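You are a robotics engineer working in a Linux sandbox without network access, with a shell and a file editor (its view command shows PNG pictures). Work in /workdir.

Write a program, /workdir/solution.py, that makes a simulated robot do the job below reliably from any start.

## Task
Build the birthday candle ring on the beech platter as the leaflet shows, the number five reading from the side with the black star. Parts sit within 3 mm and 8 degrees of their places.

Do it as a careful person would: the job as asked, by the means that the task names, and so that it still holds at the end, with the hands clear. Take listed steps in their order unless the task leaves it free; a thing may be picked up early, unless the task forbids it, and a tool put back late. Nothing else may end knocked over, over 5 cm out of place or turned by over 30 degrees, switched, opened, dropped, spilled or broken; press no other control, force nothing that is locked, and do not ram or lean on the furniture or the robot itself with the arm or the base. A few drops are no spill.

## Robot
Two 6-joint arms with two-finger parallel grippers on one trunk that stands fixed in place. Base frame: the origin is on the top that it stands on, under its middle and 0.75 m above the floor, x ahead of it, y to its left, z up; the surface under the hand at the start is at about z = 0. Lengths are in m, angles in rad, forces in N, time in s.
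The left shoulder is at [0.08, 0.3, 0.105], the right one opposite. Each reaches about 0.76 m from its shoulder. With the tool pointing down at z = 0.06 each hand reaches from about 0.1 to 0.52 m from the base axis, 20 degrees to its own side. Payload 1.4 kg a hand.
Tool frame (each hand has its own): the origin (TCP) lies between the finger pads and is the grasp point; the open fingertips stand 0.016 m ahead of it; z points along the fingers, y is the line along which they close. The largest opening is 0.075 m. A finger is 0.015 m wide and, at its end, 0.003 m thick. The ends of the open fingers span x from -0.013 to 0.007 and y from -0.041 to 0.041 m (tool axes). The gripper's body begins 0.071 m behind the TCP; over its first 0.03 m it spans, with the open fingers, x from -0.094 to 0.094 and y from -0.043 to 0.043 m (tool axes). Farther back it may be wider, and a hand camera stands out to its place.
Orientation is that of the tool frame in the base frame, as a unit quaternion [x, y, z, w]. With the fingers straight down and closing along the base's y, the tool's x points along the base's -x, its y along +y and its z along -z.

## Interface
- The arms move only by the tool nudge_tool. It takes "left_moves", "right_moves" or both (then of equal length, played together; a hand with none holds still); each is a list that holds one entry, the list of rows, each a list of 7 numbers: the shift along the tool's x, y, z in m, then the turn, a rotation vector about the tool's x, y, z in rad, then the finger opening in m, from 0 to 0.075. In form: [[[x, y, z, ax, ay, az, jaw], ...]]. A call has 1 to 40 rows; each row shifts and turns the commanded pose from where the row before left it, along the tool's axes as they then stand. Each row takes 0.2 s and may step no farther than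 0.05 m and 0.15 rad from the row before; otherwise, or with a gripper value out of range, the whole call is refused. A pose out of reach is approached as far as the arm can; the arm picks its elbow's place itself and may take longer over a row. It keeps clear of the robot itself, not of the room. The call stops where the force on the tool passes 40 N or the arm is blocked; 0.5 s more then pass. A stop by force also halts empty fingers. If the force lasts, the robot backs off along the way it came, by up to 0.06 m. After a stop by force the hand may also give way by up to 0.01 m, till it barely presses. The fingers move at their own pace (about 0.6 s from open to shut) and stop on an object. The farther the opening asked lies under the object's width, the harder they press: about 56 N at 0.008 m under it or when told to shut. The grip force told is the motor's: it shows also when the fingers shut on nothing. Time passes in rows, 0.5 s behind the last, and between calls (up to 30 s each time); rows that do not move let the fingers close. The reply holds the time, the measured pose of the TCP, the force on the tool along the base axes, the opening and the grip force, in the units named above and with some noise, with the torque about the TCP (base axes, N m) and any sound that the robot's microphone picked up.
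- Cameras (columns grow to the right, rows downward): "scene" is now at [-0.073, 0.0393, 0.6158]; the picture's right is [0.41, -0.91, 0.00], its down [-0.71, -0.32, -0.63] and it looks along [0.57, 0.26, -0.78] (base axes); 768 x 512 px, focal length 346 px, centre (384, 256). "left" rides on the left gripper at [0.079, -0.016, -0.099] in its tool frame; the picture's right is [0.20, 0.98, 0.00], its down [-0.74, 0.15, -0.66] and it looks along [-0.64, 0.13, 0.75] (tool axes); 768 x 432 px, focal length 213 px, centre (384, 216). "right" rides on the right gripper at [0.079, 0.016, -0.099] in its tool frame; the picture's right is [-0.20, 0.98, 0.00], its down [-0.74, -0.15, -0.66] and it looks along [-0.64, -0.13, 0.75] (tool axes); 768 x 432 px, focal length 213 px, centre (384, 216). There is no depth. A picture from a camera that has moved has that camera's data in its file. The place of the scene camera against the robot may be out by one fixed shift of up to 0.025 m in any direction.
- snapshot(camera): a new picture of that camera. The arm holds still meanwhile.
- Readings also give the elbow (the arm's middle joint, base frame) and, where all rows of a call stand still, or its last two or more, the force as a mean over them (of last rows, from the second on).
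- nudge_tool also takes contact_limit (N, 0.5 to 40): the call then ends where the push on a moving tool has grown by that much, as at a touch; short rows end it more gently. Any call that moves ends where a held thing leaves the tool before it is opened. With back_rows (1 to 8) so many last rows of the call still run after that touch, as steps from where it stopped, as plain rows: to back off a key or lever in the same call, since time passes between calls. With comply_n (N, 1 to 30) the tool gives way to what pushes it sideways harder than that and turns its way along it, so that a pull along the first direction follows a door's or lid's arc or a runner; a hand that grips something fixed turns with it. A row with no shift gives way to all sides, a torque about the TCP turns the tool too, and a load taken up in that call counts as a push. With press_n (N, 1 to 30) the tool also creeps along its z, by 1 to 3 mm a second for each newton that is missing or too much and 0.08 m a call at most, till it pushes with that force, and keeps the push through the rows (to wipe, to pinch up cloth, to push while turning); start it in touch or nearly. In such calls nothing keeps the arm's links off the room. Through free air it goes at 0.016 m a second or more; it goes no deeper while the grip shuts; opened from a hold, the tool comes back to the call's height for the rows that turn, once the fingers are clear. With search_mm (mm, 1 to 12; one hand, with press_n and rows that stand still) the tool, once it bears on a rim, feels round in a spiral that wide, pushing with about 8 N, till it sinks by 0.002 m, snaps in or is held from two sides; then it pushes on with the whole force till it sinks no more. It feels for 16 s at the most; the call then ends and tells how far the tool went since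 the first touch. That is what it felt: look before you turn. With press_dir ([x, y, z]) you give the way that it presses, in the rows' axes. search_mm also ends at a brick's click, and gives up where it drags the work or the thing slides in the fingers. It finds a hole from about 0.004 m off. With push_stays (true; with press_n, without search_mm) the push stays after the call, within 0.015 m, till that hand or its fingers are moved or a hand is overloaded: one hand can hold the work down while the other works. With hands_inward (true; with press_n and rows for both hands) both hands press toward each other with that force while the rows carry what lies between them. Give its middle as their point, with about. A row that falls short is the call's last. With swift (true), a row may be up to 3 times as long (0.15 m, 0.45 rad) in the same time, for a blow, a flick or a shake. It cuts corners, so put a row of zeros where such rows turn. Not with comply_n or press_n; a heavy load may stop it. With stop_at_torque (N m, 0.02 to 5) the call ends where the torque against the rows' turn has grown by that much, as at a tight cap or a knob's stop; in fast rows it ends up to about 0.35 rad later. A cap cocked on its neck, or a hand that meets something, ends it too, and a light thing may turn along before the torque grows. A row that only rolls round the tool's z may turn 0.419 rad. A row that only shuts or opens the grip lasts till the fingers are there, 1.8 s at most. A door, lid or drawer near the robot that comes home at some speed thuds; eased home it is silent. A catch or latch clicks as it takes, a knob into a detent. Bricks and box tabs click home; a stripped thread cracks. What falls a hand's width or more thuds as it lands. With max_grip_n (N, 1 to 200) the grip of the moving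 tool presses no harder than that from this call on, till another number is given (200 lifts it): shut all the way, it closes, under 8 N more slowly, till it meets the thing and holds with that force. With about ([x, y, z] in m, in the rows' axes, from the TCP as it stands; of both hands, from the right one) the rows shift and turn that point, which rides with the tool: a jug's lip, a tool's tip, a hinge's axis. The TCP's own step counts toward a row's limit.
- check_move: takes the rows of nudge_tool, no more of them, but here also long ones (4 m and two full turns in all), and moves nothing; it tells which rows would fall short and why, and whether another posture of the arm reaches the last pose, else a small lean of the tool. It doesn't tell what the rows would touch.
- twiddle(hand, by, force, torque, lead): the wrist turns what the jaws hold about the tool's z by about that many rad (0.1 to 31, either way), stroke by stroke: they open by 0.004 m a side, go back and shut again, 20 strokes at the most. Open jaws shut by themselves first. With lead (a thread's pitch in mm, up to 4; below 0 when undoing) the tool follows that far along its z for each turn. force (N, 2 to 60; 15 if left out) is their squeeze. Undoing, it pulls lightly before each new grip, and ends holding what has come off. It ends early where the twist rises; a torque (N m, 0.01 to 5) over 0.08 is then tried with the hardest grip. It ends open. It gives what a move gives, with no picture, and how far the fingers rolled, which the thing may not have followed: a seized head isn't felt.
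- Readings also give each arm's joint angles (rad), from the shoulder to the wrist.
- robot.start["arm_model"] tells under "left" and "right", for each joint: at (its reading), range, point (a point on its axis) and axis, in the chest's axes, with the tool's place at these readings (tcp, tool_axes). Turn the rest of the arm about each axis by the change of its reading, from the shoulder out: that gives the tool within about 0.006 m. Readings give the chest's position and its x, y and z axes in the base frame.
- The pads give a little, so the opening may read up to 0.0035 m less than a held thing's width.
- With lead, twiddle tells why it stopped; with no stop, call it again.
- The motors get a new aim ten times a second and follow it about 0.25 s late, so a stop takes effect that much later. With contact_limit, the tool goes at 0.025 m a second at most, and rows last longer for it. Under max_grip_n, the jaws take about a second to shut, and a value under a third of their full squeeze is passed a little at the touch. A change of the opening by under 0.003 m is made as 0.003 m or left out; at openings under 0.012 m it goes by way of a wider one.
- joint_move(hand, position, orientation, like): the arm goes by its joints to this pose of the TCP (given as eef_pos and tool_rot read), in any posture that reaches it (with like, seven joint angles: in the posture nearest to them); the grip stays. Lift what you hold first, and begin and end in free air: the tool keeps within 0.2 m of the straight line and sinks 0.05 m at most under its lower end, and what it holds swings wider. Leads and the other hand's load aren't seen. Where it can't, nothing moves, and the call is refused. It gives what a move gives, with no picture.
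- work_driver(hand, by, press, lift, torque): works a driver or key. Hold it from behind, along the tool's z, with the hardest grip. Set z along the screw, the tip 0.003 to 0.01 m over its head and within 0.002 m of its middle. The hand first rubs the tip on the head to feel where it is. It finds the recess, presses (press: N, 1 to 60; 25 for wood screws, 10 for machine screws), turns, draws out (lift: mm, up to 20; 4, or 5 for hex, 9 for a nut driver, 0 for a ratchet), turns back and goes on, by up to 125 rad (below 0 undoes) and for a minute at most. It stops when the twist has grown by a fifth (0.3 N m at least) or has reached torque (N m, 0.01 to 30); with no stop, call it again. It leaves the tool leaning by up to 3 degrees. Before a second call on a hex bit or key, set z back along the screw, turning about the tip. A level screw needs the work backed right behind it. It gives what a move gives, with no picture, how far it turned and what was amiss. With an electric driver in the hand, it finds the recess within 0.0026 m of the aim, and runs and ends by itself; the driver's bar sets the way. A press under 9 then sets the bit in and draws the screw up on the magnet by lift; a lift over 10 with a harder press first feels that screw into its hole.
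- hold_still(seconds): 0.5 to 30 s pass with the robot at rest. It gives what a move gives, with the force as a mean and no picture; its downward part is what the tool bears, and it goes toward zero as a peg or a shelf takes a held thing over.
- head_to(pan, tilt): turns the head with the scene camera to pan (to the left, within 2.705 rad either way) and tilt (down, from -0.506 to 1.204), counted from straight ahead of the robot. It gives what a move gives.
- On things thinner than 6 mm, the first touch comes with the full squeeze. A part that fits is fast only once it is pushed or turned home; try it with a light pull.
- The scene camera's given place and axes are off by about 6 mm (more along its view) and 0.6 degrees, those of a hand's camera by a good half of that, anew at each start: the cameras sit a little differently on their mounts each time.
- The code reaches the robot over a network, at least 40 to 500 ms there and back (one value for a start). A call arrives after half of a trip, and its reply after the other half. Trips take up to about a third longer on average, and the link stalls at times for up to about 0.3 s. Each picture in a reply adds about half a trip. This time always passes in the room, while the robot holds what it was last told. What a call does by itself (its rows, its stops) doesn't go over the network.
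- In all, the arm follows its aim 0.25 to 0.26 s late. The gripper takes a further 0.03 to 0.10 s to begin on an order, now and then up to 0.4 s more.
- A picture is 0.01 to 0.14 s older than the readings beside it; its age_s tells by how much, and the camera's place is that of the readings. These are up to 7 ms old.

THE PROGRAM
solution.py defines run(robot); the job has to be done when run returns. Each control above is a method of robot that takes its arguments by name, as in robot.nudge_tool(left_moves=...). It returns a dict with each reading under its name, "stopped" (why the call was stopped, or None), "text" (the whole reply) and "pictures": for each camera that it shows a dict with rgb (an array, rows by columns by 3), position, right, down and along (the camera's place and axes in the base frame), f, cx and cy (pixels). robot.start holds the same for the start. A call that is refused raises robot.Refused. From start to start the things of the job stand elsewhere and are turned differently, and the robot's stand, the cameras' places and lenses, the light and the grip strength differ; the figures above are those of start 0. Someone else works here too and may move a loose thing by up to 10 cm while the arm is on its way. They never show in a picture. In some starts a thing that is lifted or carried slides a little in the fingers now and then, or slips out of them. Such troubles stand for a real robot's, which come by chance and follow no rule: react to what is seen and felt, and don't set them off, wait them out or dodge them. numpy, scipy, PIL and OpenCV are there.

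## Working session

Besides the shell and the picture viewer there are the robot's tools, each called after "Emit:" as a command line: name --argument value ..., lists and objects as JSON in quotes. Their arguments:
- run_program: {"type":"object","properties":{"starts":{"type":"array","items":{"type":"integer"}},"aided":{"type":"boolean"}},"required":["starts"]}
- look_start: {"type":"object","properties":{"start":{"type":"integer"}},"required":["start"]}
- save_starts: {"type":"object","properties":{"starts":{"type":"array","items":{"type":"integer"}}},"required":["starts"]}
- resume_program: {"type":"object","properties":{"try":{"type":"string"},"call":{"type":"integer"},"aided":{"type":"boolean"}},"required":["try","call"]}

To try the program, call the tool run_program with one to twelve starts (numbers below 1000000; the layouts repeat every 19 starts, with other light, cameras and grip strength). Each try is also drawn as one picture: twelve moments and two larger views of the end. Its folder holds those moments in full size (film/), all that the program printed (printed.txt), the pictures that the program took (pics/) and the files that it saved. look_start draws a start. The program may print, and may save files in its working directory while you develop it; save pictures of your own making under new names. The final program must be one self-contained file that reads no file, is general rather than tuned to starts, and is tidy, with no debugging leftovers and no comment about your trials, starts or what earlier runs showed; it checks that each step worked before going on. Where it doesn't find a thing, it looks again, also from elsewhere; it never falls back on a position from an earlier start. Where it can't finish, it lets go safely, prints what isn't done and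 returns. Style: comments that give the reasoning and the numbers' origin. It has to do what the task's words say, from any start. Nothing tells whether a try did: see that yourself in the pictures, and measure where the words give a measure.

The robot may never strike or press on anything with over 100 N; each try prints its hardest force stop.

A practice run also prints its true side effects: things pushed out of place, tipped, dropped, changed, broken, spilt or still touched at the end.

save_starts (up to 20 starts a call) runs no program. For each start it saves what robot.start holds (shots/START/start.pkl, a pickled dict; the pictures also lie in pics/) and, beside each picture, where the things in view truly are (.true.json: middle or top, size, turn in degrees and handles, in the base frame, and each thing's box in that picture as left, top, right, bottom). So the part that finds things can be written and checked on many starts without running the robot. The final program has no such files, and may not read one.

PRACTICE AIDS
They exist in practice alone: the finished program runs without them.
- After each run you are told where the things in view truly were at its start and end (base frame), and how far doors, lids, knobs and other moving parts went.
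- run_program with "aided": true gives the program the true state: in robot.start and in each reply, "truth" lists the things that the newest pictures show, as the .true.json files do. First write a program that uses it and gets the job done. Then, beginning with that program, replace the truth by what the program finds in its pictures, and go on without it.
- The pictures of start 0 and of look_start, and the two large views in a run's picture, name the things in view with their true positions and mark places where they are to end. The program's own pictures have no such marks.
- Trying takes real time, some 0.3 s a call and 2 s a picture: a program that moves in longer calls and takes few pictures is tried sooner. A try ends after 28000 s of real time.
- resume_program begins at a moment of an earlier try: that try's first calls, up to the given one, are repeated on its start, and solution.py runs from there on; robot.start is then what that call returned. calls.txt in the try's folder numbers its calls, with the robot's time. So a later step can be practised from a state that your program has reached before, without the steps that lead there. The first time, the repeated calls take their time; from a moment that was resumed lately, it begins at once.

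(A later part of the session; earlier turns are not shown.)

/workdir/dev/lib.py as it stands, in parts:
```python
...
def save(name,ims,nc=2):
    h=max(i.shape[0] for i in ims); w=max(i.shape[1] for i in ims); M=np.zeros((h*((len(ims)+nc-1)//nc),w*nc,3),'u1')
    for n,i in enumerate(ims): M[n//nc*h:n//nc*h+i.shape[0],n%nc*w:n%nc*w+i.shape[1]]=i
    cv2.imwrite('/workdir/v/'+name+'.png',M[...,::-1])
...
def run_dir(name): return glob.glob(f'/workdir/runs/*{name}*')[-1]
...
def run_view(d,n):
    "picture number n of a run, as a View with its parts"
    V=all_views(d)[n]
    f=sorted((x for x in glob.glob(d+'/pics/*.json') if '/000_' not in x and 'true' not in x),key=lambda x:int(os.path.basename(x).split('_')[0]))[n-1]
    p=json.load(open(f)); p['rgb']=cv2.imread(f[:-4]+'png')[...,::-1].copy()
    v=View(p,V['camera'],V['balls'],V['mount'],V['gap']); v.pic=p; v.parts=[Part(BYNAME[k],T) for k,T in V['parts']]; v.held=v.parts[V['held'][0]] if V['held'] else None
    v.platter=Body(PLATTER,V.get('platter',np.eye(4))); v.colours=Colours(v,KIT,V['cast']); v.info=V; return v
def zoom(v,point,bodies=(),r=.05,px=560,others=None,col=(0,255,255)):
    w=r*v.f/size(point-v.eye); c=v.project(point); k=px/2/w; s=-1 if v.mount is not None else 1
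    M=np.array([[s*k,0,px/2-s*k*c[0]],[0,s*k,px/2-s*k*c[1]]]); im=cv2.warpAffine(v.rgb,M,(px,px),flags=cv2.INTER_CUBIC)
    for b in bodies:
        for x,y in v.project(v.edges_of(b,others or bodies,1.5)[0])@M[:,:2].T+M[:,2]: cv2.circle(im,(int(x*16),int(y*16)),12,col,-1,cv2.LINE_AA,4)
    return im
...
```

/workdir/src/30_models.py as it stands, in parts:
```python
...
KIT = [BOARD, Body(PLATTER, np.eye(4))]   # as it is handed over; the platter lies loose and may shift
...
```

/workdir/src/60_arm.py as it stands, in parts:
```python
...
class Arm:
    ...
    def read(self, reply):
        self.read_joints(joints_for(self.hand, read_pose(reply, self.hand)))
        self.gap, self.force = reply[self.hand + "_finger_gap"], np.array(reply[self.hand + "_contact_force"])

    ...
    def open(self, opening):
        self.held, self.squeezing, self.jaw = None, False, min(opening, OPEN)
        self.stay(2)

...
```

Emit:
run_program --starts '[95,102,114,121]'

```text
start 95: the program ran to its end; ended at 1343 s after 941 calls; force stops 0; side effects: none; picture: runs/022_start95/film.png
truly, at the start (base frame, m): beech platter middle [0.313, 0.155, 0.026], turned -89.0 degrees; red ring quarter middle [0.331, -0.079, 0.02], turned -89.0 degrees; yellow ring quarter middle [0.399, 0.392, 0.02], turned -89.0 degrees; green ring quarter middle [0.319, 0.39, 0.02], turned -89.0 degrees; blue ring quarter middle [0.411, -0.077, 0.02], turned -89.0 degrees; candle cup middle [0.195, 0.47, 0.024], turned -89.0 degrees; birthday candle middle [0.25, 0.014, 0.047], turned -89.0 degrees; candle cup middle [0.112, 0.478, 0.013], turned -76.0 degrees; birthday candle middle [0.251, -0.03, 0.047], turned -89.0 degrees; candle cup middle [0.135, 0.274, 0.013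], turned 171.0 degrees; birthday candle middle [0.252, -0.074, 0.047], turned -89.0 degrees; birthday candle middle [0.253, -0.118, 0.047], turned -89.0 degrees; birthday candle middle [0.255, -0.162, 0.047], turned -89.0 degrees; heart figure middle [0.185, -0.018, 0.034], turned -89.0 degrees; tree figure middle [0.187, -0.091, 0.038], turned -89.0 degrees; flower figure middle [0.189, -0.164, 0.036], turned -89.0 degrees
truly, at the end (base frame, m): beech platter middle [0.314, 0.155, 0.026], turned -89.0 degrees; red ring quarter middle [0.364, 0.208, 0.038], turned -43.0 degrees; yellow ring quarter middle [0.366, 0.105, 0.038], turned -134.0 degrees; green ring quarter middle [0.263, 0.102, 0.038], turned 136.0 degrees; blue ring quarter middle [0.26, 0.206, 0.038], turned 46.0 degrees; candle cup middle [0.39, 0.126, 0.05], turned 178.0 degrees; birthday candle middle [0.343, 0.233, 0.085], turned -42.0 degrees; candle cup middle [0.389, 0.189, 0.05], turned 64.0 degrees; birthday candle middle [0.389, 0.189, 0.085], turned -12.0 degrees; candle cup middle [0.343, 0.233, 0.05], turned -129.0 degrees; birthday candle middle [0.39, 0.126, 0.085], turned -31.0 degrees; candle cup middle [0.238, 0.122, 0.05], turned -36.0 degrees; birthday candle middle [0.346, 0.08, 0.085], turned -29.0 degrees; candle cup middle [0.346, 0.08, 0.05], turned 179.0 degrees; birthday candle middle [0.238, 0.123, 0.085], turned -104.0 degrees; heart figure middle [0.28, 0.231, 0.06], turned -89.0 degrees
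197 five: the five has slipped out
353 five: out of reach
549 cup at -157.5 degrees: the hand met something
574 cup at -157.5 degrees: the cup isn't where it was
941 the ring is built
worst 1.5 mm candle in the cup at 22.5 degrees; 1.0 deg flower at 157.5 degrees
calls 941 pics 189 time 1342.6 cpu 240

start 102: the program ran to its end; ended at 1469 s after 891 calls; force stops 0; side effects: none; picture: runs/022_start102/film.png
truly, at the start (base frame, m): beech platter middle [0.3, 0.045, 0.026], turned -90.0 degrees; red ring quarter middle [0.321, -0.157, 0.02], turned -106.0 degrees; yellow ring quarter middle [0.393, 0.28, 0.02], turned -90.0 degrees; green ring quarter middle [0.313, 0.28, 0.02], turned -90.0 degrees; blue ring quarter middle [0.429, -0.172, 0.02], turned -89.0 degrees; candle cup middle [0.111, 0.224, 0.012], turned -90.0 degrees; birthday candle middle [0.234, -0.095, 0.047], turned -90.0 degrees; birthday candle middle [0.234, -0.139, 0.047], turned -90.0 degrees; candle cup middle [0.116, 0.162, 0.013], turned -72.0 degrees; birthday candle middle [0.234, -0.183, 0.047], turned -90.0 degrees; candle cup middle [0.144, 0.282, 0.024], turned 141.0 degrees; birthday candle middle [0.234, -0.227, 0.047], turned -90.0 degrees; candle cup middle [0.472, -0.004, 0.012], turned 89.0 degrees; birthday candle middle [0.234, -0.271, 0.047], turned -90.0 degrees; heart figure middle [0.168, -0.125, 0.034], turned -90.0 degrees; tree figure middle [0.168, -0.198, 0.038], turned -90.0 degrees
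truly, at the end (base frame, m): beech platter middle [0.301, 0.045, 0.026], turned -90.0 degrees; red ring quarter middle [0.353, 0.096, 0.038], turned -45.0 degrees; yellow ring quarter middle [0.352, -0.008, 0.038], turned -134.0 degrees; green ring quarter middle [0.249, -0.007, 0.038], turned 134.0 degrees; blue ring quarter middle [0.249, 0.096, 0.038], turned 45.0 degrees; candle cup middle [0.332, -0.033, 0.05], turned -165.0 degrees; birthday candle middle [0.378, 0.076, 0.085], turned -16.0 degrees; candle cup middle [0.225, 0.014, 0.05], turned 85.0 degrees; birthday candle middle [0.376, 0.013, 0.085], turned -46.0 degrees; candle cup middle [0.378, 0.076, 0.05], turned -131.0 degrees; birthday candle middle [0.333, 0.12, 0.085], turned -179.0 degrees; candle cup middle [0.376, 0.013, 0.05], turned -172.0 degrees; birthday candle middle [0.332, -0.033, 0.085], turned -13.0 degrees; candle cup middle [0.333, 0.121, 0.05], turned 134.0 degrees; birthday candle middle [0.225, 0.014, 0.085], turned -2.0 degrees; heart figure middle [0.27, 0.121, 0.06], turned -90.0 degrees
365 cup at -67.5 degrees: the cup isn't where it was
452 cup at -67.5 degrees: the cup has slipped out
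535 cup at -157.5 degrees: the cup can't be put down as it is held
891 the ring is built
worst 1.7 mm candle in the cup at -22.5 degrees; 1.4 deg green quarter
calls 891 pics 180 time 1468.9 cpu 300

start 114: the program ran to its end; ended at 1599 s after 1049 calls; force stops 0; side effects: none; picture: runs/022_start114/film.png
truly, at the start (base frame, m): beech platter middle [0.313, 0.155, 0.026], turned -89.0 degrees; red ring quarter middle [0.331, -0.079, 0.02], turned -89.0 degrees; yellow ring quarter middle [0.399, 0.392, 0.02], turned -89.0 degrees; green ring quarter middle [0.319, 0.39, 0.02], turned -89.0 degrees; blue ring quarter middle [0.411, -0.077, 0.02], turned -89.0 degrees; candle cup middle [0.195, 0.47, 0.024], turned -89.0 degrees; birthday candle middle [0.25, 0.014, 0.047], turned -89.0 degrees; candle cup middle [0.112, 0.478, 0.013], turned -76.0 degrees; birthday candle middle [0.251, -0.03, 0.047], turned -89.0 degrees; candle cup middle [0.135, 0.274, 0.013], turned 171.0 degrees; birthday candle middle [0.252, -0.074, 0.047], turned -89.0 degrees; birthday candle middle [0.253, -0.118, 0.047], turned -89.0 degrees; birthday candle middle [0.255, -0.162, 0.047], turned -89.0 degrees; heart figure middle [0.185, -0.018, 0.034], turned -89.0 degrees; tree figure middle [0.187, -0.091, 0.038], turned -89.0 degrees; flower figure middle [0.189, -0.164, 0.036], turned -89.0 degrees
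truly, at the end (base frame, m): beech platter middle [0.313, 0.154, 0.026], turned -89.0 degrees; red ring quarter middle [0.364, 0.207, 0.038], turned -43.0 degrees; yellow ring quarter middle [0.366, 0.104, 0.038], turned -133.0 degrees; green ring quarter middle [0.262, 0.101, 0.038], turned 136.0 degrees; blue ring quarter middle [0.259, 0.206, 0.038], turned 46.0 degrees; candle cup middle [0.39, 0.125, 0.05], turned -93.0 degrees; birthday candle middle [0.352, 0.124, 0.046], turned -133.0 degrees; candle cup middle [0.389, 0.188, 0.05], turned 101.0 degrees; birthday candle middle [0.389, 0.188, 0.085], turned -42.0 degrees; candle cup middle [0.342, 0.232, 0.05], turned -137.0 degrees; birthday candle middle [0.389, 0.125, 0.085], turned -90.0 degrees; candle cup middle [0.237, 0.121, 0.05], turned -17.0 degrees; birthday candle middle [0.342, 0.232, 0.085], turned -43.0 degrees; candle cup middle [0.346, 0.079, 0.05], turned 174.0 degrees; birthday candle middle [0.346, 0.079, 0.085], turned -43.0 degrees; heart figure middle [0.279, 0.231, 0.06], turned -89.0 degrees
438 cup at -157.5 degrees: things lie otherwise than they seemed
439 cup at -157.5 degrees: the hands can't get at the cup
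480 cup at -157.5 degrees: the cup isn't where it was
793 candle in the cup at -22.5 degrees: it isn't seen to stand as it should
997 candle in the cup at -157.5 degrees: things lie otherwise than they seemed
998 candle in the cup at -157.5 degrees: the hands can't get at the candle
1008 candle in the cup at -157.5 degrees: the hands can't get at the candle
1018 candle in the cup at -157.5 degrees: the hands can't get at the candle
1028 candle in the cup at -157.5 degrees: the hands can't get at the candle
1048 candle in the cup at -157.5 degrees: the hands can't get at the candle
  ~~~~~~~~~~~~^^^^^^^^^^^^^^^^^^^^^^^^^^^^^
  File "solution.py", line 1638, in look_at
    arm.travel(goal)
    ~~~~~~~~~~^^^^^^
  File "solution.py", line 1406, in travel
    stopped = self.send(tool_pose(self.hand, self.path(stops, 0.024)))
  File "solution.py", line 1282, in send
    reply = self.cell.call("nudge_tool", **{self.hand + "_moves": [rows[k:k + 40]]}, **options)
  File "solution.py", line 2269, in _c
    if _S['n'] > 1500 or _S.get('tr', 0) > 9: raise RuntimeError('dev abort')
                                              ^^^^^^^^^^^^^^^^^^^^^^^^^^^^^^^
RuntimeError: dev abort

calls 1049 pics 227 time 1582.1 cpu 403

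start 121: the program ran to its end; ended at 2342 s after 1259 calls; force stops 0; side effects: none; picture: runs/022_start121/film.png
truly, at the start (base frame, m): beech platter middle [0.3, 0.045, 0.026], turned -90.0 degrees; red ring quarter middle [0.321, -0.157, 0.02], turned -106.0 degrees; yellow ring quarter middle [0.393, 0.28, 0.02], turned -90.0 degrees; green ring quarter middle [0.313, 0.28, 0.02], turned -90.0 degrees; blue ring quarter middle [0.429, -0.172, 0.02], turned -89.0 degrees; candle cup middle [0.111, 0.224, 0.012], turned -90.0 degrees; birthday candle middle [0.234, -0.095, 0.047], turned -90.0 degrees; birthday candle middle [0.234, -0.139, 0.047], turned -90.0 degrees; candle cup middle [0.116, 0.162, 0.013], turned -72.0 degrees; birthday candle middle [0.234, -0.183, 0.047], turned -90.0 degrees; candle cup middle [0.144, 0.282, 0.024], turned 141.0 degrees; birthday candle middle [0.234, -0.227, 0.047], turned -90.0 degrees; candle cup middle [0.472, -0.004, 0.012], turned 89.0 degrees; birthday candle middle [0.234, -0.271, 0.047], turned -90.0 degrees; heart figure middle [0.168, -0.125, 0.034], turned -90.0 degrees; tree figure middle [0.168, -0.198, 0.038], turned -90.0 degrees
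truly, at the end (base frame, m): beech platter middle [0.301, 0.044, 0.026], turned -90.0 degrees; red ring quarter middle [0.353, 0.096, 0.038], turned -45.0 degrees; yellow ring quarter middle [0.352, -0.008, 0.038], turned -135.0 degrees; green ring quarter middle [0.248, -0.007, 0.038], turned 134.0 degrees; blue ring quarter middle [0.249, 0.097, 0.038], turned 44.0 degrees; candle cup middle [0.332, -0.033, 0.05], turned -99.0 degrees; birthday candle middle [0.377, 0.077, 0.085], turned -45.0 degrees; candle cup middle [0.224, 0.013, 0.05], turned 140.0 degrees; birthday candle middle [0.376, 0.013, 0.085], turned -60.0 degrees; candle cup middle [0.378, 0.077, 0.05], turned -119.0 degrees; birthday candle middle [0.333, 0.121, 0.085], turned -44.0 degrees; candle cup middle [0.376, 0.012, 0.05], turned -175.0 degrees; birthday candle middle [0.332, -0.033, 0.085], turned -15.0 degrees; candle cup middle [0.333, 0.121, 0.05], turned 120.0 degrees; birthday candle middle [0.224, 0.013, 0.085], turned 13.0 degrees; heart figure middle [0.27, 0.122, 0.06], turned -91.0 degrees
48 red quarter: the red quarter has slipped out
132 blue quarter: no place to look from
380 cup at 67.5 degrees: the hand met something
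583 cup at 67.5 degrees: it isn't seen to stand as it should
630 cup at 67.5 degrees: the cup has slipped out
715 cup at -67.5 degrees: the fingers didn't close on the cup as they should
727 cup at -67.5 degrees: the fingers didn't close on the cup as they should
731 cup at -67.5 degrees: the cup isn't where it was
1259 the ring is built
worst 1.7 mm candle in the cup at -22.5 degrees; 1.6 deg green quarter
calls 1259 pics 248 time 2342.2 cpu 426
```

```bash
cd /workdir; awk '/PUT candle in the cup at -22.5/{f=1} f{print} /SEARCH/{if(f&&n++>0)exit}' runs/022_start114/log.txt | cut -c1-210 | head -90
```

```text
PUT candle in the cup at -22.5 degrees [ 75.4 -32.4  49.2] rim 63.2
   c687 t1006 l rows13  tool[ 73.4 -28.2 118.4] foot[ 74.1 -31.1  78.1] gap10.8 F[ 2.1 -0.2  2. ]  
  look c688 p138 sup0.78 n1849 blur1.16 trim [0.8 0.9 0.4] [0.1 0.  0.2] cpu0.6 
  air   candle [-0.2 -0.1 -0. ] [-0.1  0.2  0. ] sup 0.46 0.53 n 41 at [ 74.7 -30.3  78.4] tilt 0.7
  easure_carrier cup [ 0.1 -0.2  0. ] [-0. -0. -0.] sup 0.77 0.77 0.84 n 93 at [ 75.4 -32.7  37.2] tilt 0.0
   c689 t1008 l rows1  tool[ 74.8 -29.1 112.8] foot[ 75.4 -32.4  72.6] gap10.8 F[ 3.6 -1.5  3.3]  
   c690 t1009 l rows2 {'contact_limit': 10} tool[ 74.9 -29.5 106.4] foot[ 75.9 -33.   66.2] gap10.8 F[ 3.2 -1.3  0.6]  
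   c691 t1010 l rows1  tool[ 74.8 -29.6 105.5] foot[ 75.7 -33.1  65.3] gap10.8 F[-1.7  0.5 -0.3]  
   c692 t1011 l rows1  tool[ 75.1 -29.5 105.7] foot[ 75.9 -33.1  65.5] gap10.8 F[-4.   1.4 -2.1]  
   c693 t1012 l rows1  tool[ 74.5 -29.5 104.5] foot[ 75.2 -33.1  64.3] gap10.8 F[ 0.8 -0.7  1.4]  
   c694 t1012 l rows1  tool[ 74.4 -29.5 104.5] foot[ 75.1 -33.   64.3] gap10.8 F[0.  0.1 0.5]  
   c695 t1013 l rows1  tool[ 74.5 -29.6 104.5] foot[ 75.2 -33.1  64.3] gap10.8 F[0.5 0.5 0.4]  
   c696 t1014 l rows1  tool[ 75.  -30.  105.8] foot[ 75.8 -33.5  65.6] gap10.8 F[ 2.2 -1.8  0.4]  
  look c697 p139 sup0.77 n1879 blur1.16 trim [0.3 0.3 0.1] [0.1 0.  0. ] cpu0.6 
  air   candle [-0.4  2.8 -1. ] [ 6.6  1.5 -0. ] sup 0.50 0.73 n 41 at [ 74.8 -31.7  64.6] tilt 6.5
  easure_carrier cup [-0.  -0.1  0. ] [-0.  0. -0.] sup 0.75 0.75 0.85 n 84 at [ 75.4 -32.8  37.2] tilt 0.0
   c698 t1016 l rows1  tool[ 72.5 -26.6 104.2] foot[ 73.4 -29.8  63.2] gap10.8 F[ 4.4 -3.1  2.1]  
   c699 t1017 l rows1  tool[ 74.7 -27.7 105.2] foot[ 76.  -33.2  64.4] gap10.8 F[0.9 0.3 0.2]  
   c700 t1018 l rows1  tool[ 74.3 -27.8 104.9] foot[ 75.6 -33.3  64.1] gap10.8 F[ 3.  -0.5  1.6]  
   c701 t1018 l rows1  tool[ 74.5 -28.  106.4] foot[ 76.  -33.6  65.6] gap10.8 F[-3.7  1.5 -2.4]  
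   c702 t1019 l rows1  tool[ 74.2 -28.4 106.3] foot[ 75.7 -34.   65.5] gap10.8 F[ 1.1 -0.2  0.4]  
   c703 t1020 l rows1  tool[ 73.9 -27.8 105.7] foot[ 75.3 -33.2  64.9] gap10.8 F[-2.9  1.4 -1.6]  
  look c704 p140 sup0.75 n1776 blur1.17 trim [0.6 0.2 0.4] [ 0. -0.  0.] cpu0.6 
  air   candle [-0.8  3.3  0.2] [-0.1  0.  -0. ] sup 0.40 0.63 n 46 at [ 74.6 -30.5  66. ] tilt 0.4
  easure_carrier cup [-0.  -0.1  0. ] [-0.  0. -0.] sup 0.75 0.75 0.81 n 93 at [ 75.4 -32.9  37.2] tilt 0.0
   c705 t1022 l rows1  tool[ 74.2 -30.3 104.5] foot[ 74.7 -32.2  64. ] gap10.8 F[-5.3  3.3 -2.6]  
   c706 t1023 l rows1  tool[ 74.6 -29.8 104.9] foot[ 75.2 -31.6  64.3] gap10.8 F[-2.4  0.9 -1.6]  
   c707 t1024 l rows1  tool[ 75.3 -30.4 105.2] foot[ 75.9 -32.2  64.6] gap10.8 F[-4.   0.9 -1.9]  
   c708 t1024 l rows1  tool[ 76.2 -30.1 105.3] foot[ 76.8 -32.   64.7] gap10.8 F[-3.1  0.5 -2.2]  
   c709 t1025 l rows1  tool[ 74.3 -29.8 104.4] foot[ 74.7 -31.8  63.8] gap10.8 F[ 4.9 -1.2  0.1]  
   c710 t1026 l rows1  tool[ 73.6 -30.4 104.3] foot[ 74.1 -32.3  63.7] gap10.8 F[ 1.8 -0.9 -2.2]  
  look c711 p141 sup0.74 n1768 blur1.16 trim [ 0.7  0.6 -0.3] [ 0.1  0.  -0. ] cpu0.4 
  air   candle [0.1 0.  0. ] [ 0.  -0.1  0. ] sup 0.42 0.43 n 52 at [ 74.  -32.8  63.5] tilt 0.2
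  easure_carrier cup [ 0. -0.  0.] [ 0.  0. -0.] sup 0.74 0.74 0.80 n 84 at [ 75.4 -32.9  37.2] tilt 0.0
  PUSH off(tool x,y) -0.35 -1.41 h 14.2 rot [-0.1  0.2  0. ]
   c712 t1029 l rows6 {'press_n': 7} tool[ 73.4 -30.2 100.5] foot[ 74.3 -32.4  60. ] gap10.8 F[ 0.9  0.2 10.1]  
   c713 t1030 l rows6 {'press_n': 7} tool[ 73.6 -30.3 100.3] foot[ 74.5 -32.4  59.8] gap10.8 F[-1.6  1.3  8.6]  
  RIM off(tool x,y) -0.63 -0.77 h 10.6 rot [-0.2 -0.3  0.3]
  look c714 p142 sup0.74 n1801 blur1.17 trim [0.8 0.4 1.3] [-0.  -0.2  0. ] cpu0.4 
  easure_carrier cup [ 0.1 -0.2  0. ] [ 0.  0. -0.] sup 0.74 0.74 0.80 n 90 at [ 75.5 -33.1  37.2] tilt 0.0
  STAND   candle [ 0.4 -1.   0. ] [-0.4 -0.1 -0. ] sup 0.37 0.40 n 53 at [ 74.4 -33.   63.3] tilt 1.1
  RIM learnt off(tool x,y) -0.38 -0.94 h 14.0 rot [-0.9 -0.6  0.2]
   c715 t1032 l rows1  tool[ 74.  -30.7 102.5] foot[ 74.9 -32.6  63.3] gap10.8 F[-4.3  3.6  2.8]  
  PUSHED False off(tool x,y) -0.63 -0.34 h 14.1 rot [-0.8 -0.7  0.2]
   c716 t1033 l rows1  tool[ 74.2 -31.2 102.7] foot[ 74.9 -33.   63.6] gap10.8 F[-3.7  2.1  0.8]  
   c717 t1034 l rows1  tool[ 74.6 -32.3 103.1] foot[ 75.  -33.8  64. ] gap10.8 F[-4.6  3.1 -2.2]  
   c718 t1034 l rows1  tool[ 75.4 -33.1 103.8] foot[ 75.7 -34.6  64.6] gap10.8 F[-3.8  1.8 -1.9]  
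   c719 t1035 l rows1  tool[ 75.4 -32.7 103.8] foot[ 75.7 -34.2  64.6] gap10.8 F[-1.3  0.4  0.1]  
   c720 t1036 l rows1  tool[ 74.4 -31.1 103.7] foot[ 74.5 -32.3  64.5] gap10.8 F[-3.5  2.3 -1.9]  
   c721 t1037 l rows1  tool[ 74.7 -30.7 103.8] foot[ 74.9 -31.9  64.7] gap10.8 F[ 0.4 -0.4  0.2]  
   c722 t1038 l rows1  tool[ 74.8 -30.7 103.8] foot[ 75.1 -31.8  64.6] gap10.8 F[-1.4  0.2 -1.3]  
  look c723 p143 sup0.75 n1784 blur1.17 trim [ 0.6  0.4 -0.1] [0. 0. 0.] cpu0.6 
  air   candle [ 0. -0.  0.] [-0. -0. -0.] sup 0.42 0.52 n 49 at [ 74.5 -32.4  63.9] tilt 0.3
  easure_carrier cup [0.1 0.1 0. ] [ 0. -0.  0.] sup 0.74 0.74 0.82 n 94 at [ 75.6 -33.   37.2] tilt 0.0
   c724 t1040 l rows1  tool[ 74.9 -31.  102. ] foot[ 75.1 -32.2  62.8] gap10.8 F[ 3.3 -2.3  1.2]  
   c725 t1040 l rows1  tool[ 74.7 -31.  102.6] foot[ 74.9 -32.3  63.4] gap10.8 F[ 1.1  0.5 -1.4]  
   c726 t1041 l rows1  tool[ 76.1 -32.9 104.9] foot[ 76.7 -34.5  65.7] gap10.8 F[-4.3  2.1 -2.3]  
   c727 t1042 l rows1  tool[ 75.2 -32.  104.3] foot[ 75.6 -33.3  65.2] gap10.8 F[-1.8  0.3 -1.3]  
  look c728 p144 sup0.75 n1798 blur1.17 trim [ 0.  -0.3  0.1] [-0.  -0.  -0.1] cpu0.6 
  air   candle [-1.1  4.3  0. ] [10.7  2.7 -0. ] sup 0.30 0.52 n 49 at [ 73.9 -30.1  65.7] tilt 11.0
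  easure_carrier cup [ 0. -0.  0.] [-0. -0.  0.] sup 0.75 0.75 0.84 n 93 at [ 75.6 -33.   37.2] tilt 0.0
   c729 t1044 l rows3  tool[ 73.1 -26.  101.8] foot[ 73.9 -29.9  62.8] gap10.8 F[ 4.2 -1.1  0.6]  
   c730 t1045 l rows1  tool[ 74.5 -27.6 103.7] foot[ 75.7 -31.9  64.8] gap10.8 F[-1.1 -0.7 -1.4]  
   c731 t1046 l rows1  tool[ 75.2 -29.1 104.2] foot[ 76.4 -33.8  65.3] gap10.8 F[ 1.1 -1.6 -0.1]  
   c732 t1047 l rows1  tool[ 75.4 -29.6 105.5] foot[ 76.6 -34.2  66.6] gap10.8 F[-2.3  1.  -1. ]  
   c733 t1048 l rows1  tool[ 73.3 -28.6 102.3] foot[ 74.3 -33.   63.3] gap10.8 F[ 2.9 -1.2  1.8]  
   c734 t1048 l rows1  tool[ 74.6 -29.  103.7] foot[ 75.8 -33.4  64.8] gap10.8 F[-3.2  1.1 -2.3]  
  look c735 p145 sup0.74 n1556 blur1.16 trim [0.5 0.2 0.3] [ 0.  -0.1  0. ] cpu0.6 
  air   candle [ 0.2 -1.3 -3. ] [-1.4 -0.2  0. ] sup 0.30 0.53 n 58 at [ 76.5 -35.   62.2] tilt 1.7
  easure_carrier cup [0.1 0.  0. ] [-0. -0. -0.] sup 0.74 0.74 0.80 n 97 at [ 75.7 -33.   37.2] tilt 0.0
  PUSH off(tool x,y) 2.16 0.32 h 13.0 rot [-1.6 -0.4 -0.3]
   c736 t1051 l rows6 {'press_n': 7} tool[ 75.6 -31.3 100.1] foot[ 77.1 -37.7  58.3] gap10.8 F[-3.5  2.3  5.5]  
   c737 t1053 l rows6 {'press_n': 7} tool[ 75.8 -32.5  99.2] foot[ 77.5 -39.3  57.5] gap10.8 F[ 1.   1.5 12.3]  
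   c738 t1055 l rows6 {'press_n': 7} tool[ 76.3 -33.1  99.2] foot[ 77.9 -40.   57.4] gap10.8 F[-3.2  1.6  8.6]  
   c739 t1057 l rows6 {'press_n': 14} tool[ 79.  -34.8  83.2] foot[ 81.1 -42.   41.6] gap10.8 F[ 3.  -0.2  8. ]  
   c740 t1057 l rows1  tool[ 79.3 -34.6  84.5] foot[ 81.4 -41.7  42.9] gap10.8 F[-1.4 -0.6  0.1]  
  PUSHED False off(tool x,y) 9.79 3.52 h -6.4 rot [-3.3 -1.5 -0.7]
   c741 t1060 l rows8  tool[ 76.  -30.4 111.8] foot[ 77.3 -36.3  69.9] gap10.8 F[ 1.7 -1.1 -1.1]  
   c743 t1062 l rows10  tool[ 71.4 -29.2 118. ] foot[ 74.7 -32.7  75.9] gap10.8 F[ 1.8 -0.2  2.6]  
  look c744 p146 sup0.68 n1346 blur1.17 trim [0.7 0.  0.4] [-0.1 -0.2 -0. ] cpu0.4 
  air   candle [-7.2  7.9  4.9] [10.2  9.5 -0. ] sup 0.18 0.38 n 59 at [ 68.5 -25.3  81.5] tilt 13.7
  easure_carrier cup [0.2 1.5 0. ] [0.  0.  0.1] sup 0.68 0.68 0.81 n 112 at [ 75.8 -31.5  37.2] tilt 0.0
   c746 t1066 l rows10  tool[ 72.  -29.4 110.8] foot[ 75.1 -29.9  73.4] gap10.8 F[0.2 0.3 1.4]  
  look c747 p147 sup0.64 n1164 blur1.15 trim [ 0.5 -0.4  0.9] [-0.1 -0.2 -0. ] cpu0.4 
  air   candle [-0.1 -0.7  0. ] [-0.3  0.1  0. ] sup 0.40 0.45 n 67 at [ 75.9 -31.5  74.8] tilt 0.1
  easure_carrier cup [-0.1  0.1  0. ] [ 0. -0.  0.] sup 0.66 0.66 0.71 n 105 at [ 75.7 -31.4  37.2] tilt 0.0
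   c748 t1068 l rows2 {'contact_limit': 10} tool[ 72.9 -30.2 103.6] foot[ 76.  -31.3  66.2] gap10.8 F[ 0.2 -0.3  1.7]  
   c749 t1068 l rows1  tool[ 72.2 -30.1 101.3] foot[ 75.3 -31.3  63.9] gap10.8 F[ 2.9 -2.2  0.6]  
   c750 t1069 l rows1  tool[ 72.7 -30.4 101.3] foot[ 75.9 -31.7  64. ] gap10.8 F[-2.5  2.  -1.5]  
   c751 t1070 l rows1  tool[ 73.  -30.1 101.6] foot[ 76.1 -31.3  64.2] gap10.8 F[-0.5  1.3 -1.7]  
```

View /workdir/runs/022_start114/film.png

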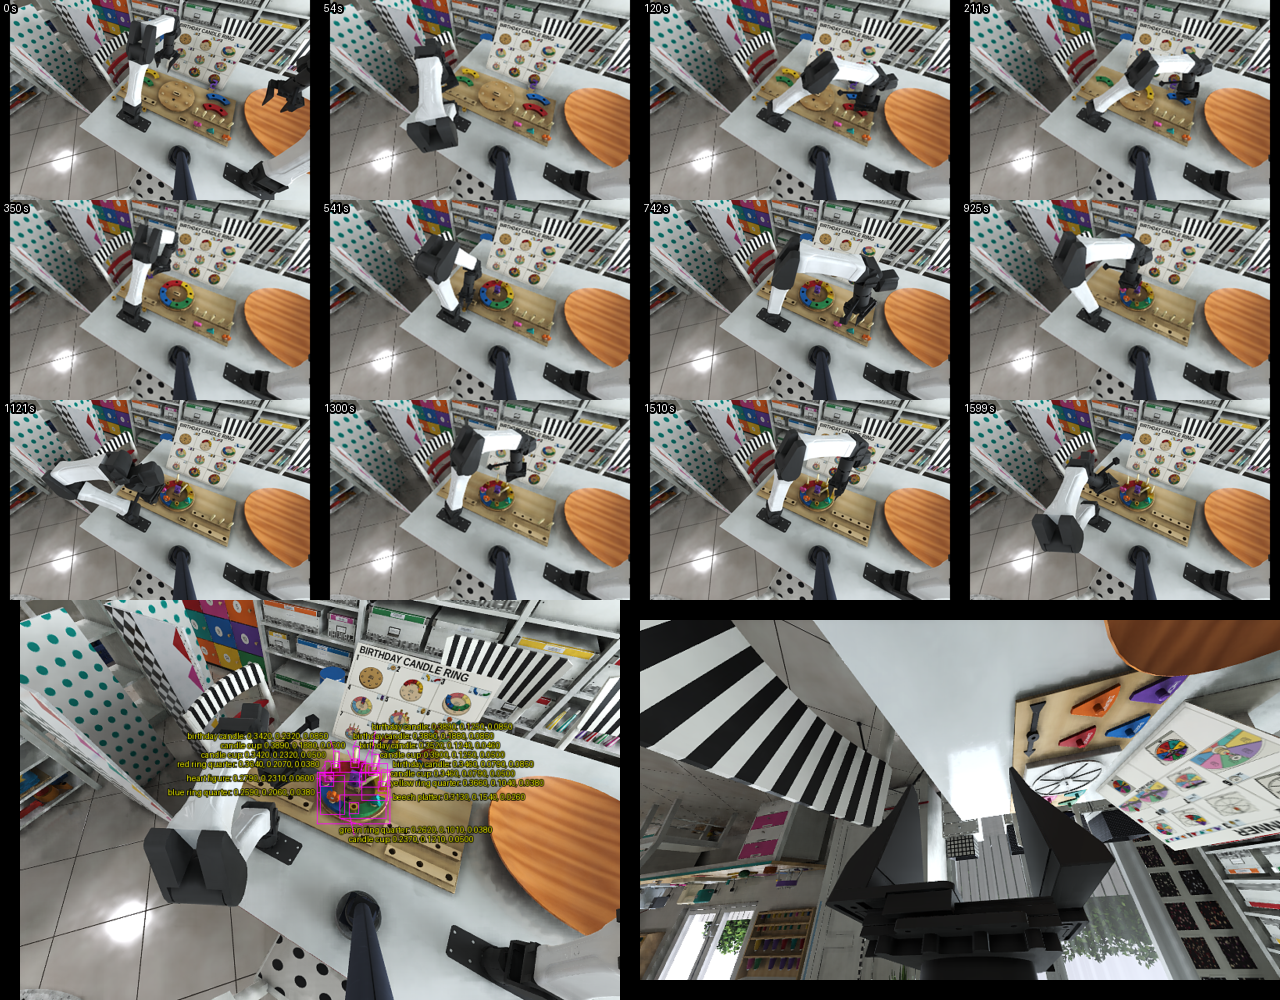

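```bash
cd /workdir; awk '/PUT candle in the cup at -22.5/{f=1} f{print} /SEARCH/{if(f&&n++>0)exit}' runs/022_start114/log.txt | cut -c1-190 | sed -n '90,175p' | grep -v "rows1  "; python3 - <<'E'
exec(open('/workdir/dev/lib.py').read())
d=run_dir('022_start114'); ims=[]
for n in (137,138,139,141,144,145):
    v=run_view(d,n); ims.append(zoom(v,v.held.middle-(0,0,.015),[v.held],r=.055,px=500,others=[*KIT,*v.parts]))
save('z',ims,3)
E
cat src/40_vision.py
```

```text
  look c753 p148 sup0.64 n1253 blur1.14 trim [0.9 0.4 0.1] [-0.  -0.2  0.2] cpu0.5 
  air   candle [ 6.8 -1.6 -4.2] [0.4 0.6 0. ] sup 0.43 0.65 n 66 at [ 83.7 -32.7  60.2] tilt 0.6
  easure_carrier cup [0.1 0.2 0. ] [-0. -0. -0.] sup 0.65 0.65 0.79 n 96 at [ 75.8 -31.3  37.2] tilt 0.0
  look c756 p149 sup0.63 n1277 blur1.14 trim [1.  0.5 0.2] [-0.  -0.2  0.2] cpu0.5 
  air   candle [-0.  -0.2 -0. ] [-0.1  0.  -0. ] sup 0.51 0.62 n 63 at [ 76.1 -32.2  65.7] tilt 0.3
  easure_carrier cup [0.1 0.1 0. ] [ 0. -0. -0.] sup 0.65 0.65 0.76 n 95 at [ 76.  -31.2  37.2] tilt 0.0
  look c763 p150 sup0.63 n1277 blur1.13 trim [ 0.5 -0.1  0.4] [-0.  -0.2  0.2] cpu0.5 
  air   candle [ 9.9 -2.6 -6.4] [ 0.5  1.4 -0. ] sup 0.46 0.65 n 63 at [ 85.8 -34.7  59.1] tilt 1.4
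  easure_carrier cup [-0.1 -0.   0. ] [-0.  0.  0.] sup 0.65 0.65 0.76 n 103 at [ 75.9 -31.3  37.2] tilt 0.0
  PUSH off(tool x,y) 10.39 -0.64 h 9.9 rot [ 0.3  1.4 -0.1]
   c764 t1082 l rows6 {'press_n': 7} tool[ 70.5 -31.   95.1] foot[ 92.2 -37.7  47.9] gap10.8 F[-1.5  0.3  5.8]  
  PUSHED False off(tool x,y) 17.25 -2.21 h -0.7 rot [-0.7 -0.1  0.1]
   c766 t1084 l rows7  tool[ 67.5 -29.7 115.9] foot[ 87.9 -35.8  68.2] gap10.8 F[ 1.3 -1.  -2.9]  
   c768 t1086 l rows5  tool[ 53.8 -22.7 123.6] foot[ 75.2 -28.6  76.2] gap10.8 F[-0.5 -0.7  1.3]  
  look c769 p151 sup0.66 n1212 blur1.14 trim [ 0.3 -0.7  0.6] [-0.  -0.2  0. ] cpu0.5 
  air   candle [0.1 0.3 0. ] [ 0.1 -0.   0. ] sup 0.53 0.54 n 63 at [ 75.6 -29.9  77.3] tilt 0.3
  easure_carrier cup [-0.1 -0.3  0. ] [-0.  0. -0.] sup 0.67 0.68 0.77 n 81 at [ 75.9 -31.6  37.2] tilt 0.0
   c771 t1089 l rows2 {'contact_limit': 10} tool[ 54.8 -25.3 113.6] foot[ 76.3 -31.4  66.3] gap10.8 F[-0.1 -1.1  2.2]  
  look c778 p152 sup0.61 n1409 blur1.13 trim [0.8 0.6 0.3] [-0.  -0.2  0.2] cpu0.5 
  air   candle [ 6.  -1.9 -3. ] [-2.  -6.6  0. ] sup 0.31 0.52 n 47 at [ 83.1 -32.5  61.4] tilt 7.0
  easure_carrier cup [ 0.2 -0.2  0. ] [ 0.  0. -0.] sup 0.63 0.63 0.75 n 93 at [ 76.1 -31.8  37.2] tilt 0.0
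   c779 t1096 l rows2  tool[ 54.5 -24.3 119.3] foot[ 76.  -30.   65.9] gap10.8 F[-3.9  1.1 -3.2]  
  look c785 p153 sup0.64 n1313 blur1.14 trim [0.6 0.4 0.7] [-0.  -0.1  0.1] cpu0.5 
  air   candle [-7.3  2.2  2.7] [ 1.7  5.5 -0. ] sup 0.30 0.45 n 77 at [ 68.3 -30.3  67.4] tilt 6.0
  easure_carrier cup [-0.  -0.1  0. ] [ 0.  0. -0.] sup 0.64 0.64 0.73 n 54 at [ 76.  -31.9  37.2] tilt 0.0
   c786 t1102 l rows2  tool[ 56.1 -26.6 113.2] foot[ 74.9 -32.4  64.3] gap10.8 F[ 4.4 -1.7  2.4]  
  look c788 p154 sup0.63 n1363 blur1.14 trim [0.7 0.6 0.3] [-0.1 -0.1  0.2] cpu0.4 
  air   candle [-0.  -0.1 -0. ] [-0.  0.  0.] sup 0.45 0.56 n 71 at [ 75.9 -32.5  64.6] tilt 0.2
  easure_carrier cup [0.3 0.  0. ] [-0.  0. -0.] sup 0.65 0.65 0.75 n 81 at [ 76.3 -31.8  37.2] tilt 0.0
  PUSH off(tool x,y) -0.23 -0.80 h 15.4 rot [-0.1 -0.2 -0.1]
   c789 t1105 l rows6 {'press_n': 7} tool[ 57.9 -26.9  96.2] foot[ 77.3 -32.4  47.4] gap10.8 F[-0.6  0.   2.1]  
  PUSHED True off(tool x,y) 1.28 -0.07 h -1.4 rot [-0.1 -0.5  0.2]
RELEASE held-home [ 1.2 -0.4 -1.4] [-0.1 -0.5  0.2]
   c791 t1107 l rows2  tool[ 58.5 -27.5  97.5] gap22.8 F[-1.   0.5 -2.2]  
   c792 t1109 l rows7  tool[ 59.  -27.9 147.9] gap22.8 F[ 0.9  0.  -3. ]  
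  look c793 p155 sup0.66 n900 blur1.16 trim [ 0.5 -0.3  0.2] [-0.1 -0.1 -0. ] cpu0.4 
  easure_carrier cup [-0.3 -0.2  0. ] [0. 0. 0.] sup 0.66 0.66 0.45 n 91 at [ 76.  -32.1  37.2] tilt 0.0
  seated candle False sup 0.31 n 91 [-0.  -0.1 -2.6] [ 0.  0. -0.]
LOSE candle [ 76.  -32.1  86.7] None
!! candle in the cup at -22.5 degrees: it isn't seen to stand as it should
SEARCH ['candle']
   c795 t1113 l rows11  tool[-14.2 -73.1 193.5] gap22.8 F[-4.   3.2 -4.5]  
  look c796 p156 sup0.76 n1757 blur1.18 trim [0.3 0.3 0.5] [ 0.1 -0.1 -0. ] cpu0.6 
   c798 t1116 l rows8  tool[-41.8  42.  151.8] gap22.8 F[ 2.4 -1.4  3.2]  
  look c799 p157 sup0.76 n2098 blur1.21 trim [0.9 0.1 0.1] [-0.1  0.   0.1] cpu0.7 
   c801 t1120 l rows12  tool[-170.9   58.1  157.9] gap22.8 F[-0.8 -0.7  2.8]  
  look c802 p158 sup0.77 n1371 blur1.15 trim [-1.6  0.3  1.1] [-0.7 -0.1  0.1] cpu0.6 
  look c803 p159 sup0.79 n1031 blur0.86 head cpu0.3 
   c805 t1134 l rows23  tool[ 67.5 105.5 156.7] gap22.8 F[-1.1 -0.4  0. ]  
  look c806 p160 sup0.78 n1686 blur1.15 trim [ 1.2  1.3 -0.2] [ 0.  -0.2  0.2] cpu0.5 
   c808 t1138 l rows13  tool[-108.4  -12.3  164.9] gap22.8 F[ 2.9 -1.2  1.8]  
  look c809 p161 sup0.83 n1577 blur1.17 trim [ 0.8 -0.5 -0.2] [-0.1 -0.2 -0.2] cpu0.5 
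   c811 t1141 l rows9  tool[-36.8 112.  155. ] gap22.8 F[0.2 0.1 1.1]  
  look c812 p162 sup0.79 n2062 blur1.18 trim [ 0.4  1.1 -0. ] [0.  0.  0.2] cpu0.6 
  look c813 p163 sup0.79 n1187 blur0.86 head cpu0.4 
   c815 t1160 l rows40  tool[-80.6   0.2 146.9] gap22.8 F[ 0.1 -0.3  0.4]  
  look c816 p164 sup0.77 n2296 blur1.18 trim [-0.9  1.1 -0.5] [0.3 0.2 0. ] cpu0.7 
   c818 t1169 l rows39  tool[-130.3  -48.6  148.8] gap22.8 F[-1.1  1.4 -2.4]  
  look c819 p165 sup0.81 n1691 blur1.16 trim [0.4 0.4 0.2] [ 0.2 -0.  -0.1] cpu0.5 
   c821 t1174 l rows18  tool[-91.  -55.8 156.7] gap22.8 F[ 0.6  2.3 -2.1]  
  look c822 p166 sup0.74 n1824 blur1.18 trim [-0.2  0.   0.2] [0.  0.2 0.1] cpu0.4 


# ======================================================================================
# Pictures. Poses are measured by sliding a model's edges onto the picture's edges. That
# is good to a fraction of a pixel, and a pixel is 0.6 mm at the fingertips.
# ======================================================================================

def camera_of(picture):
    u, _, v = np.linalg.svd(np.array([picture["right"], picture["down"], picture["along"]]).T)
    return pose(picture["position"], u @ v)


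class View:
    """A picture, its camera's pose and what the robot hides in it: the arms' balls and, for a
    hand's camera, that hand (mount: the camera in the tool's frame, gap: between its fingers)."""

    def __init__(self, picture, camera, balls=np.zeros((0, 4)), mount=None, gap=OPEN):
        self.rgb, self.f, self.centre = picture["rgb"], picture["f"], np.array([picture["cx"], picture["cy"]]) - 0.5
        self.camera, self.balls, self.mount, self.gap = camera, balls, mount, gap
        smooth = cv2.GaussianBlur(self.rgb.astype(np.float32), (0, 0), 0.6)
        grey = smooth.mean(2, keepdims=True)
        self.image = grey + np.float32(1.8) * (smooth - grey)   # colour counts for more than shading
        # The lens's blur, from how much steeper the strongest edges are than after a blur of 2 pixels;
        # 1 is the usual lens, for which they are 2.8 times as steep.
        steep, soft = (np.hypot(*np.gradient(g)) for g in (grey[..., 0], cv2.GaussianBlur(grey, (0, 0), 1.9)))
        ratio = np.median((cv2.dilate(steep, np.ones((3, 3))) / (soft + 1e-3))[soft >= np.percentile(soft, 98)])
        self.blur = float(np.sqrt((2.8 ** 2 - 1) / (np.clip(ratio, 1.8, 3.2) ** 2 - 1)))

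    @property
    def eye(self):
        return self.camera[:3, 3]

    def project(self, points):
        local = (points - self.eye) @ self.camera[:3, :3]
        return self.centre + self.f * local[..., :2] / np.maximum(local[..., 2:], 1e-4)

    def rays(self, pixels):
        flat = (pixels - self.centre) / self.f
        return np.concatenate([flat, np.ones_like(flat[..., :1])], -1) @ self.camera[:3, :3].T

    def inside(self, pixels):
        return ((pixels > 3) & (pixels < np.array(self.rgb.shape[1::-1]) - 4)).all(-1)

    def shows(self, points, bodies=()):
        """Which points are in the picture, and hidden neither by the robot nor by one of the bodies."""
        shown = self.inside(self.project(points))
        ways, centres = points[shown] - self.eye, self.balls[:, :3] - self.eye
        along = np.clip(unit(ways) @ centres.T, 0, size(ways)[:, None])
        nearest = (centres ** 2).sum(1) - 2 * along * (unit(ways) @ centres.T) + along ** 2
        shown[shown] = (nearest > self.balls[:, 3] ** 2).all(1)
        if self.mount is not None:
            eye, local = self.mount[:3, 3], apply(self.mount @ inv(self.camera), points[shown])
            hidden = PALM_HULL.blocks(eye, local, 0)
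            for side in (1, -1):
                flip, out = np.array([1, side, 1]), np.array([0, self.gap / 2, 0])
                for hull in FINGER_HULLS:
                    hidden |= hull.blocks(eye * flip - out, local * flip - out, 1.2 * MM)
            shown[shown] = ~hidden
        for body in bodies:
            if shown.any():
                shown[shown] = ~body.blocks(self.eye, points[shown])
        return shown

    def edges_of(self, body, others, spacing=2):
        """Points, `spacing` pixels apart, and directions of the body's edges that can be seen."""
        shape = body.shape
        towards = apply(inv(body.pose), self.eye) - shape.points
        first, second = (towards * shape.first).sum(1) > 0, (towards * shape.second).sum(1) > 0
        k = np.flatnonzero((first != second) | (first & second & shape.corner))
        points = apply(body.pose, shape.points[k])
        cells = (np.clip(self.project(points), -9, 999) // spacing).astype(int)
        _, single = np.unique(cells @ (1, 1024), return_index=True)
        single = single[self.shows(points[single], [body, *(b for b in others if b is not body)])]
        return points[single], shape.directions[k[single]] @ body.pose[:3, :3].T

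    def sample(self, image, pixels):
        columns, rows = np.moveaxis(pixels.astype(np.float32), -1, 0)
        return cv2.remap(image, columns, rows, cv2.INTER_LINEAR, borderMode=cv2.BORDER_REPLICATE)

    def match(self, points, directions, reach):
        """For each model edge: how many pixels aside the picture's likeliest edge lies (within about
        `reach`), how clear it is (0 to 1), and the pixels that the model's edge moves for each metre."""
        pixels = self.project(points)
        along = unit(self.project(points + 1e-4 * directions) - pixels)
        across = along[:, ::-1] * (1, -1)
        steps = np.arange(-np.ceil(2 * reach) - 1, np.ceil(2 * reach) + 1.1, 0.5)
        lines = pixels[:, None] + steps[:, None] * across[:, None]
        profile = sum(self.sample(self.image, lines + k * along[:, None]) for k in (-1, 0, 1)) / 3
        slope = size(profile[:, 2:] - profile[:, :-2])
        peaks = (slope[:, 1:-1] >= slope[:, :-2]) & (slope[:, 1:-1] > slope[:, 2:])
        merit = peaks * np.sqrt(slope[:, 1:-1]) * np.exp(-0.5 * (steps[2:-2] / reach) ** 2)
        row, k = np.arange(len(points)), merit.argmax(1) + 1
        before, top, after = slope[row, k - 1], slope[row, k], slope[row, k + 1]
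        offsets = steps[k + 1] + np.clip(0.25 * (before - after) / np.minimum(before - 2 * top + after, -1e-6), -0.3, 0.3)
        # Grain and noise give slopes of up to 4 % of the brightness a pixel, clear edges 19 % and more.
        clear = np.clip((self.blur * top / (profile[row, k + 1].mean(1) + 25) - 0.04) / 0.15, 0, 1) * peaks.any(1)
        local = (points - self.eye) @ self.camera[:3, :3]
        rates = np.c_[across, -(across * local[:, :2]).sum(1) / local[:, 2]] * self.f / local[:, 2:]
        return offsets, clear, rates @ self.camera[:3, :3].T


class Fit:
    """Moves a rigid set of edges from `start` until they lie on the pictures' edges.
    sights: (view, points, directions), as the edges stand at `start`.
    guess, trust: the pose expected and its inverse covariance (for steps as in `nudged`).
    reaches: the search widths in pixels, one for each round.
    Gives pose, support (the share of the edges that found a clear match), count and information."""

    def __init__(self, sights, start, guess, trust, reaches):
        sights = [sight for sight in sights if len(sight[1])]
        self.pose, self.support, self.information = start, 0.0, np.zeros((6, 6))
        self.count = sum(len(points) for _, points, _ in sights)
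        for reach in reaches if sights else ():
            moved, rows = self.pose @ inv(start), []
            for view, points, directions in sights:
                points = apply(moved, points)
                offsets, clear, rates = view.match(points, directions @ moved[:3, :3].T, reach)
                rows.append(np.c_[rates, np.cross(points - self.pose[:3, 3], rates), offsets, clear])
            rows = np.vstack(rows)
            J, offsets, clear = rows[:, :6], rows[:, 6], rows[:, 7]
            pull, weights = trust @ step_to(self.pose, guess), clear
            for _ in range(5):   # matches that disagree with the rest lose their weight
                self.information = (J.T * weights) @ J * (2 / reach) ** 2
                step = np.linalg.solve(self.information + trust, J.T @ (weights * offsets) * (2 / reach) ** 2 + pull)
                misses = offsets - J @ step
                weights = clear / (1 + (misses / (0.4 * reach)) ** 2) ** 2
            self.pose = nudged(self.pose, step)
            self.support = float(np.mean(clear * np.exp(-0.5 * (misses / 0.6) ** 2)))


def trust_of(shift, turning):
    """Inverse covariance from standard deviations: mm along and degrees about the three axes."""
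    return np.diag(np.r_[np.broadcast_to(shift, 3) * MM, np.broadcast_to(turning, 3) * DEG] ** -2.0)


COARSE, FINE = (10, 8, 6, 4, 3), (2.5, 2, 1.5, 1.5)


def landmarks(platter):
    """Two sets of pairs of points: inside and outside the board's rim; beside and on the star and the slot."""
    loop = BOARD.shape.prisms[0].loops[0]
    rim, side = along_loop(loop, 0.025)
    inward = unit(np.roll(loop, -1, 0) - loop)[side, ::-1] * (-1, 1)
    across = [(np.c_[rim + d * inward, np.full(len(rim), BOARD_TOP * MM)], np.c_[rim - d * inward, np.zeros(len(rim))])
              for d in (2 * MM, 7 * MM, 18 * MM)]
    dark = np.repeat([(*STAR.mean(0), PLATTER_TOP), (0, 0, SLOT_TOP)], 6, axis=0)
    beside = dark + np.array([(*on_ring(a, 20), 0) for a in range(0, 720, 60)])
    return np.concatenate(across, 1), apply(platter.pose, np.array([beside, dark]) * MM)


def likely_cameras(view, platter, covariance, rng):
    """Poses, best first, under which the board's rim parts yellowish wood from grey and star and slot fall
    on black. That works from 40 pixels off, where the edges alone would lock onto the wrong neighbours."""
    rgb = np.log(cv2.GaussianBlur(view.rgb.astype(np.float32), (0, 0), 1.5) + 20)
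    cues = [rgb[..., 1] - rgb[..., 2], rgb.mean(2) / 2]
    steps, root = np.zeros((1, 6)), np.linalg.cholesky(covariance)
    for spread in (1.5, 0.7, 0.5, 0.3, 0.2, 0.1):   # each round scatters about the best of the round before
        steps = steps[rng.integers(0, min(len(steps), 40), 800)] + spread * rng.normal(size=(800, 6))
        moves = steps @ root.T
        cameras = pose(view.eye + moves[:, :3], Rotation.from_rotvec(moves[:, 3:]).as_matrix() @ view.camera[:3, :3])
        merit = -0.25 * (steps ** 2).sum(1)
        for cue, pairs in zip(cues, landmarks(platter)):
            local = np.array([apply(inv(cameras), points) for points in pairs])
            pixels = view.centre + view.f * local[..., :2] / np.maximum(local[..., 2:], 1e-4)
            contrast = np.clip(view.sample(cue, pixels[0]) - view.sample(cue, pixels[1]), -0.3, 0.3)
            merit += (contrast * view.inside(pixels).all(0)).sum(1)
        order = np.argsort(-merit)
        steps = steps[order]
    return cameras[order]


def locate_camera(view, marks, bodies, covariance, good_enough):
    """Corrects the view's camera by the edges of the marks (board, platter, parts), which the bodies may hide;
    covariance is that of its present pose. Starts afresh from other likely poses until the support is good
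    enough. Returns the best Fit."""
    guess, trust, rng = view.camera, np.linalg.inv(covariance), np.random.default_rng(0)

    def fitted(camera, spacing, *searches):
        view.camera = camera
        edges = [np.vstack(column) for column in zip(*(view.edges_of(mark, bodies, spacing) for mark in marks))]
        # Fit moves the edges, so the camera's prior and result are turned round.
        fit = max((Fit([(view, *edges)], camera, camera @ inv(guess) @ camera, trust, reaches) for reaches in searches),
                  key=lambda fit: fit.support)
        fit.pose, view.camera = camera @ inv(fit.pose) @ camera, guess
        return fit

    best = fitted(guess, 5, *(COARSE[k:] + FINE[1:3] for k in (0, 2, 4)))   # each width has its own false matches
    for _ in range(3):
        if best.support < good_enough:
            starts = likely_cameras(view, marks[1], covariance, rng)[:40:10]
            best = max(best, *(fitted(start, 5, COARSE[2:] + FINE[1:3]) for start in starts), key=lambda fit: fit.support)
    best = fitted(best.pose, 3, FINE)
    view.camera = best.pose
    return best


def finger_edges(mount, gap):
    """Points and directions, in the tool's frame, of the fingers' outlines as their camera sees them."""
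    points, directions = [], []
    for side in (1, -1):
        lines = [[(FINGER_FRONT, thick, z) for z, _, thick in FINGER[[0, 2, 3]]]]
        if gap / 2 - side * mount[1, 3] > 0.006:   # the camera looks onto this finger's pad
            lines.append([(FINGER_FRONT, 0, 15.9), (-4.7, 0, 15.9), (-18.5, 0, 0), (-36.8, 1.35, -20), (-53.3, 2.5, -38)])
        for line in lines:
            line = (np.array(line) * MM + (0, gap / 2, 0)) * (1, side, 1)
            for a, b in zip(line, line[1:]):
                points.append(a + np.linspace(0.12, 0.88, 8)[:, None] * (b - a))
                directions.append(np.tile(unit(b - a), (8, 1)))
    return np.vstack(points), np.vstack(directions)
```

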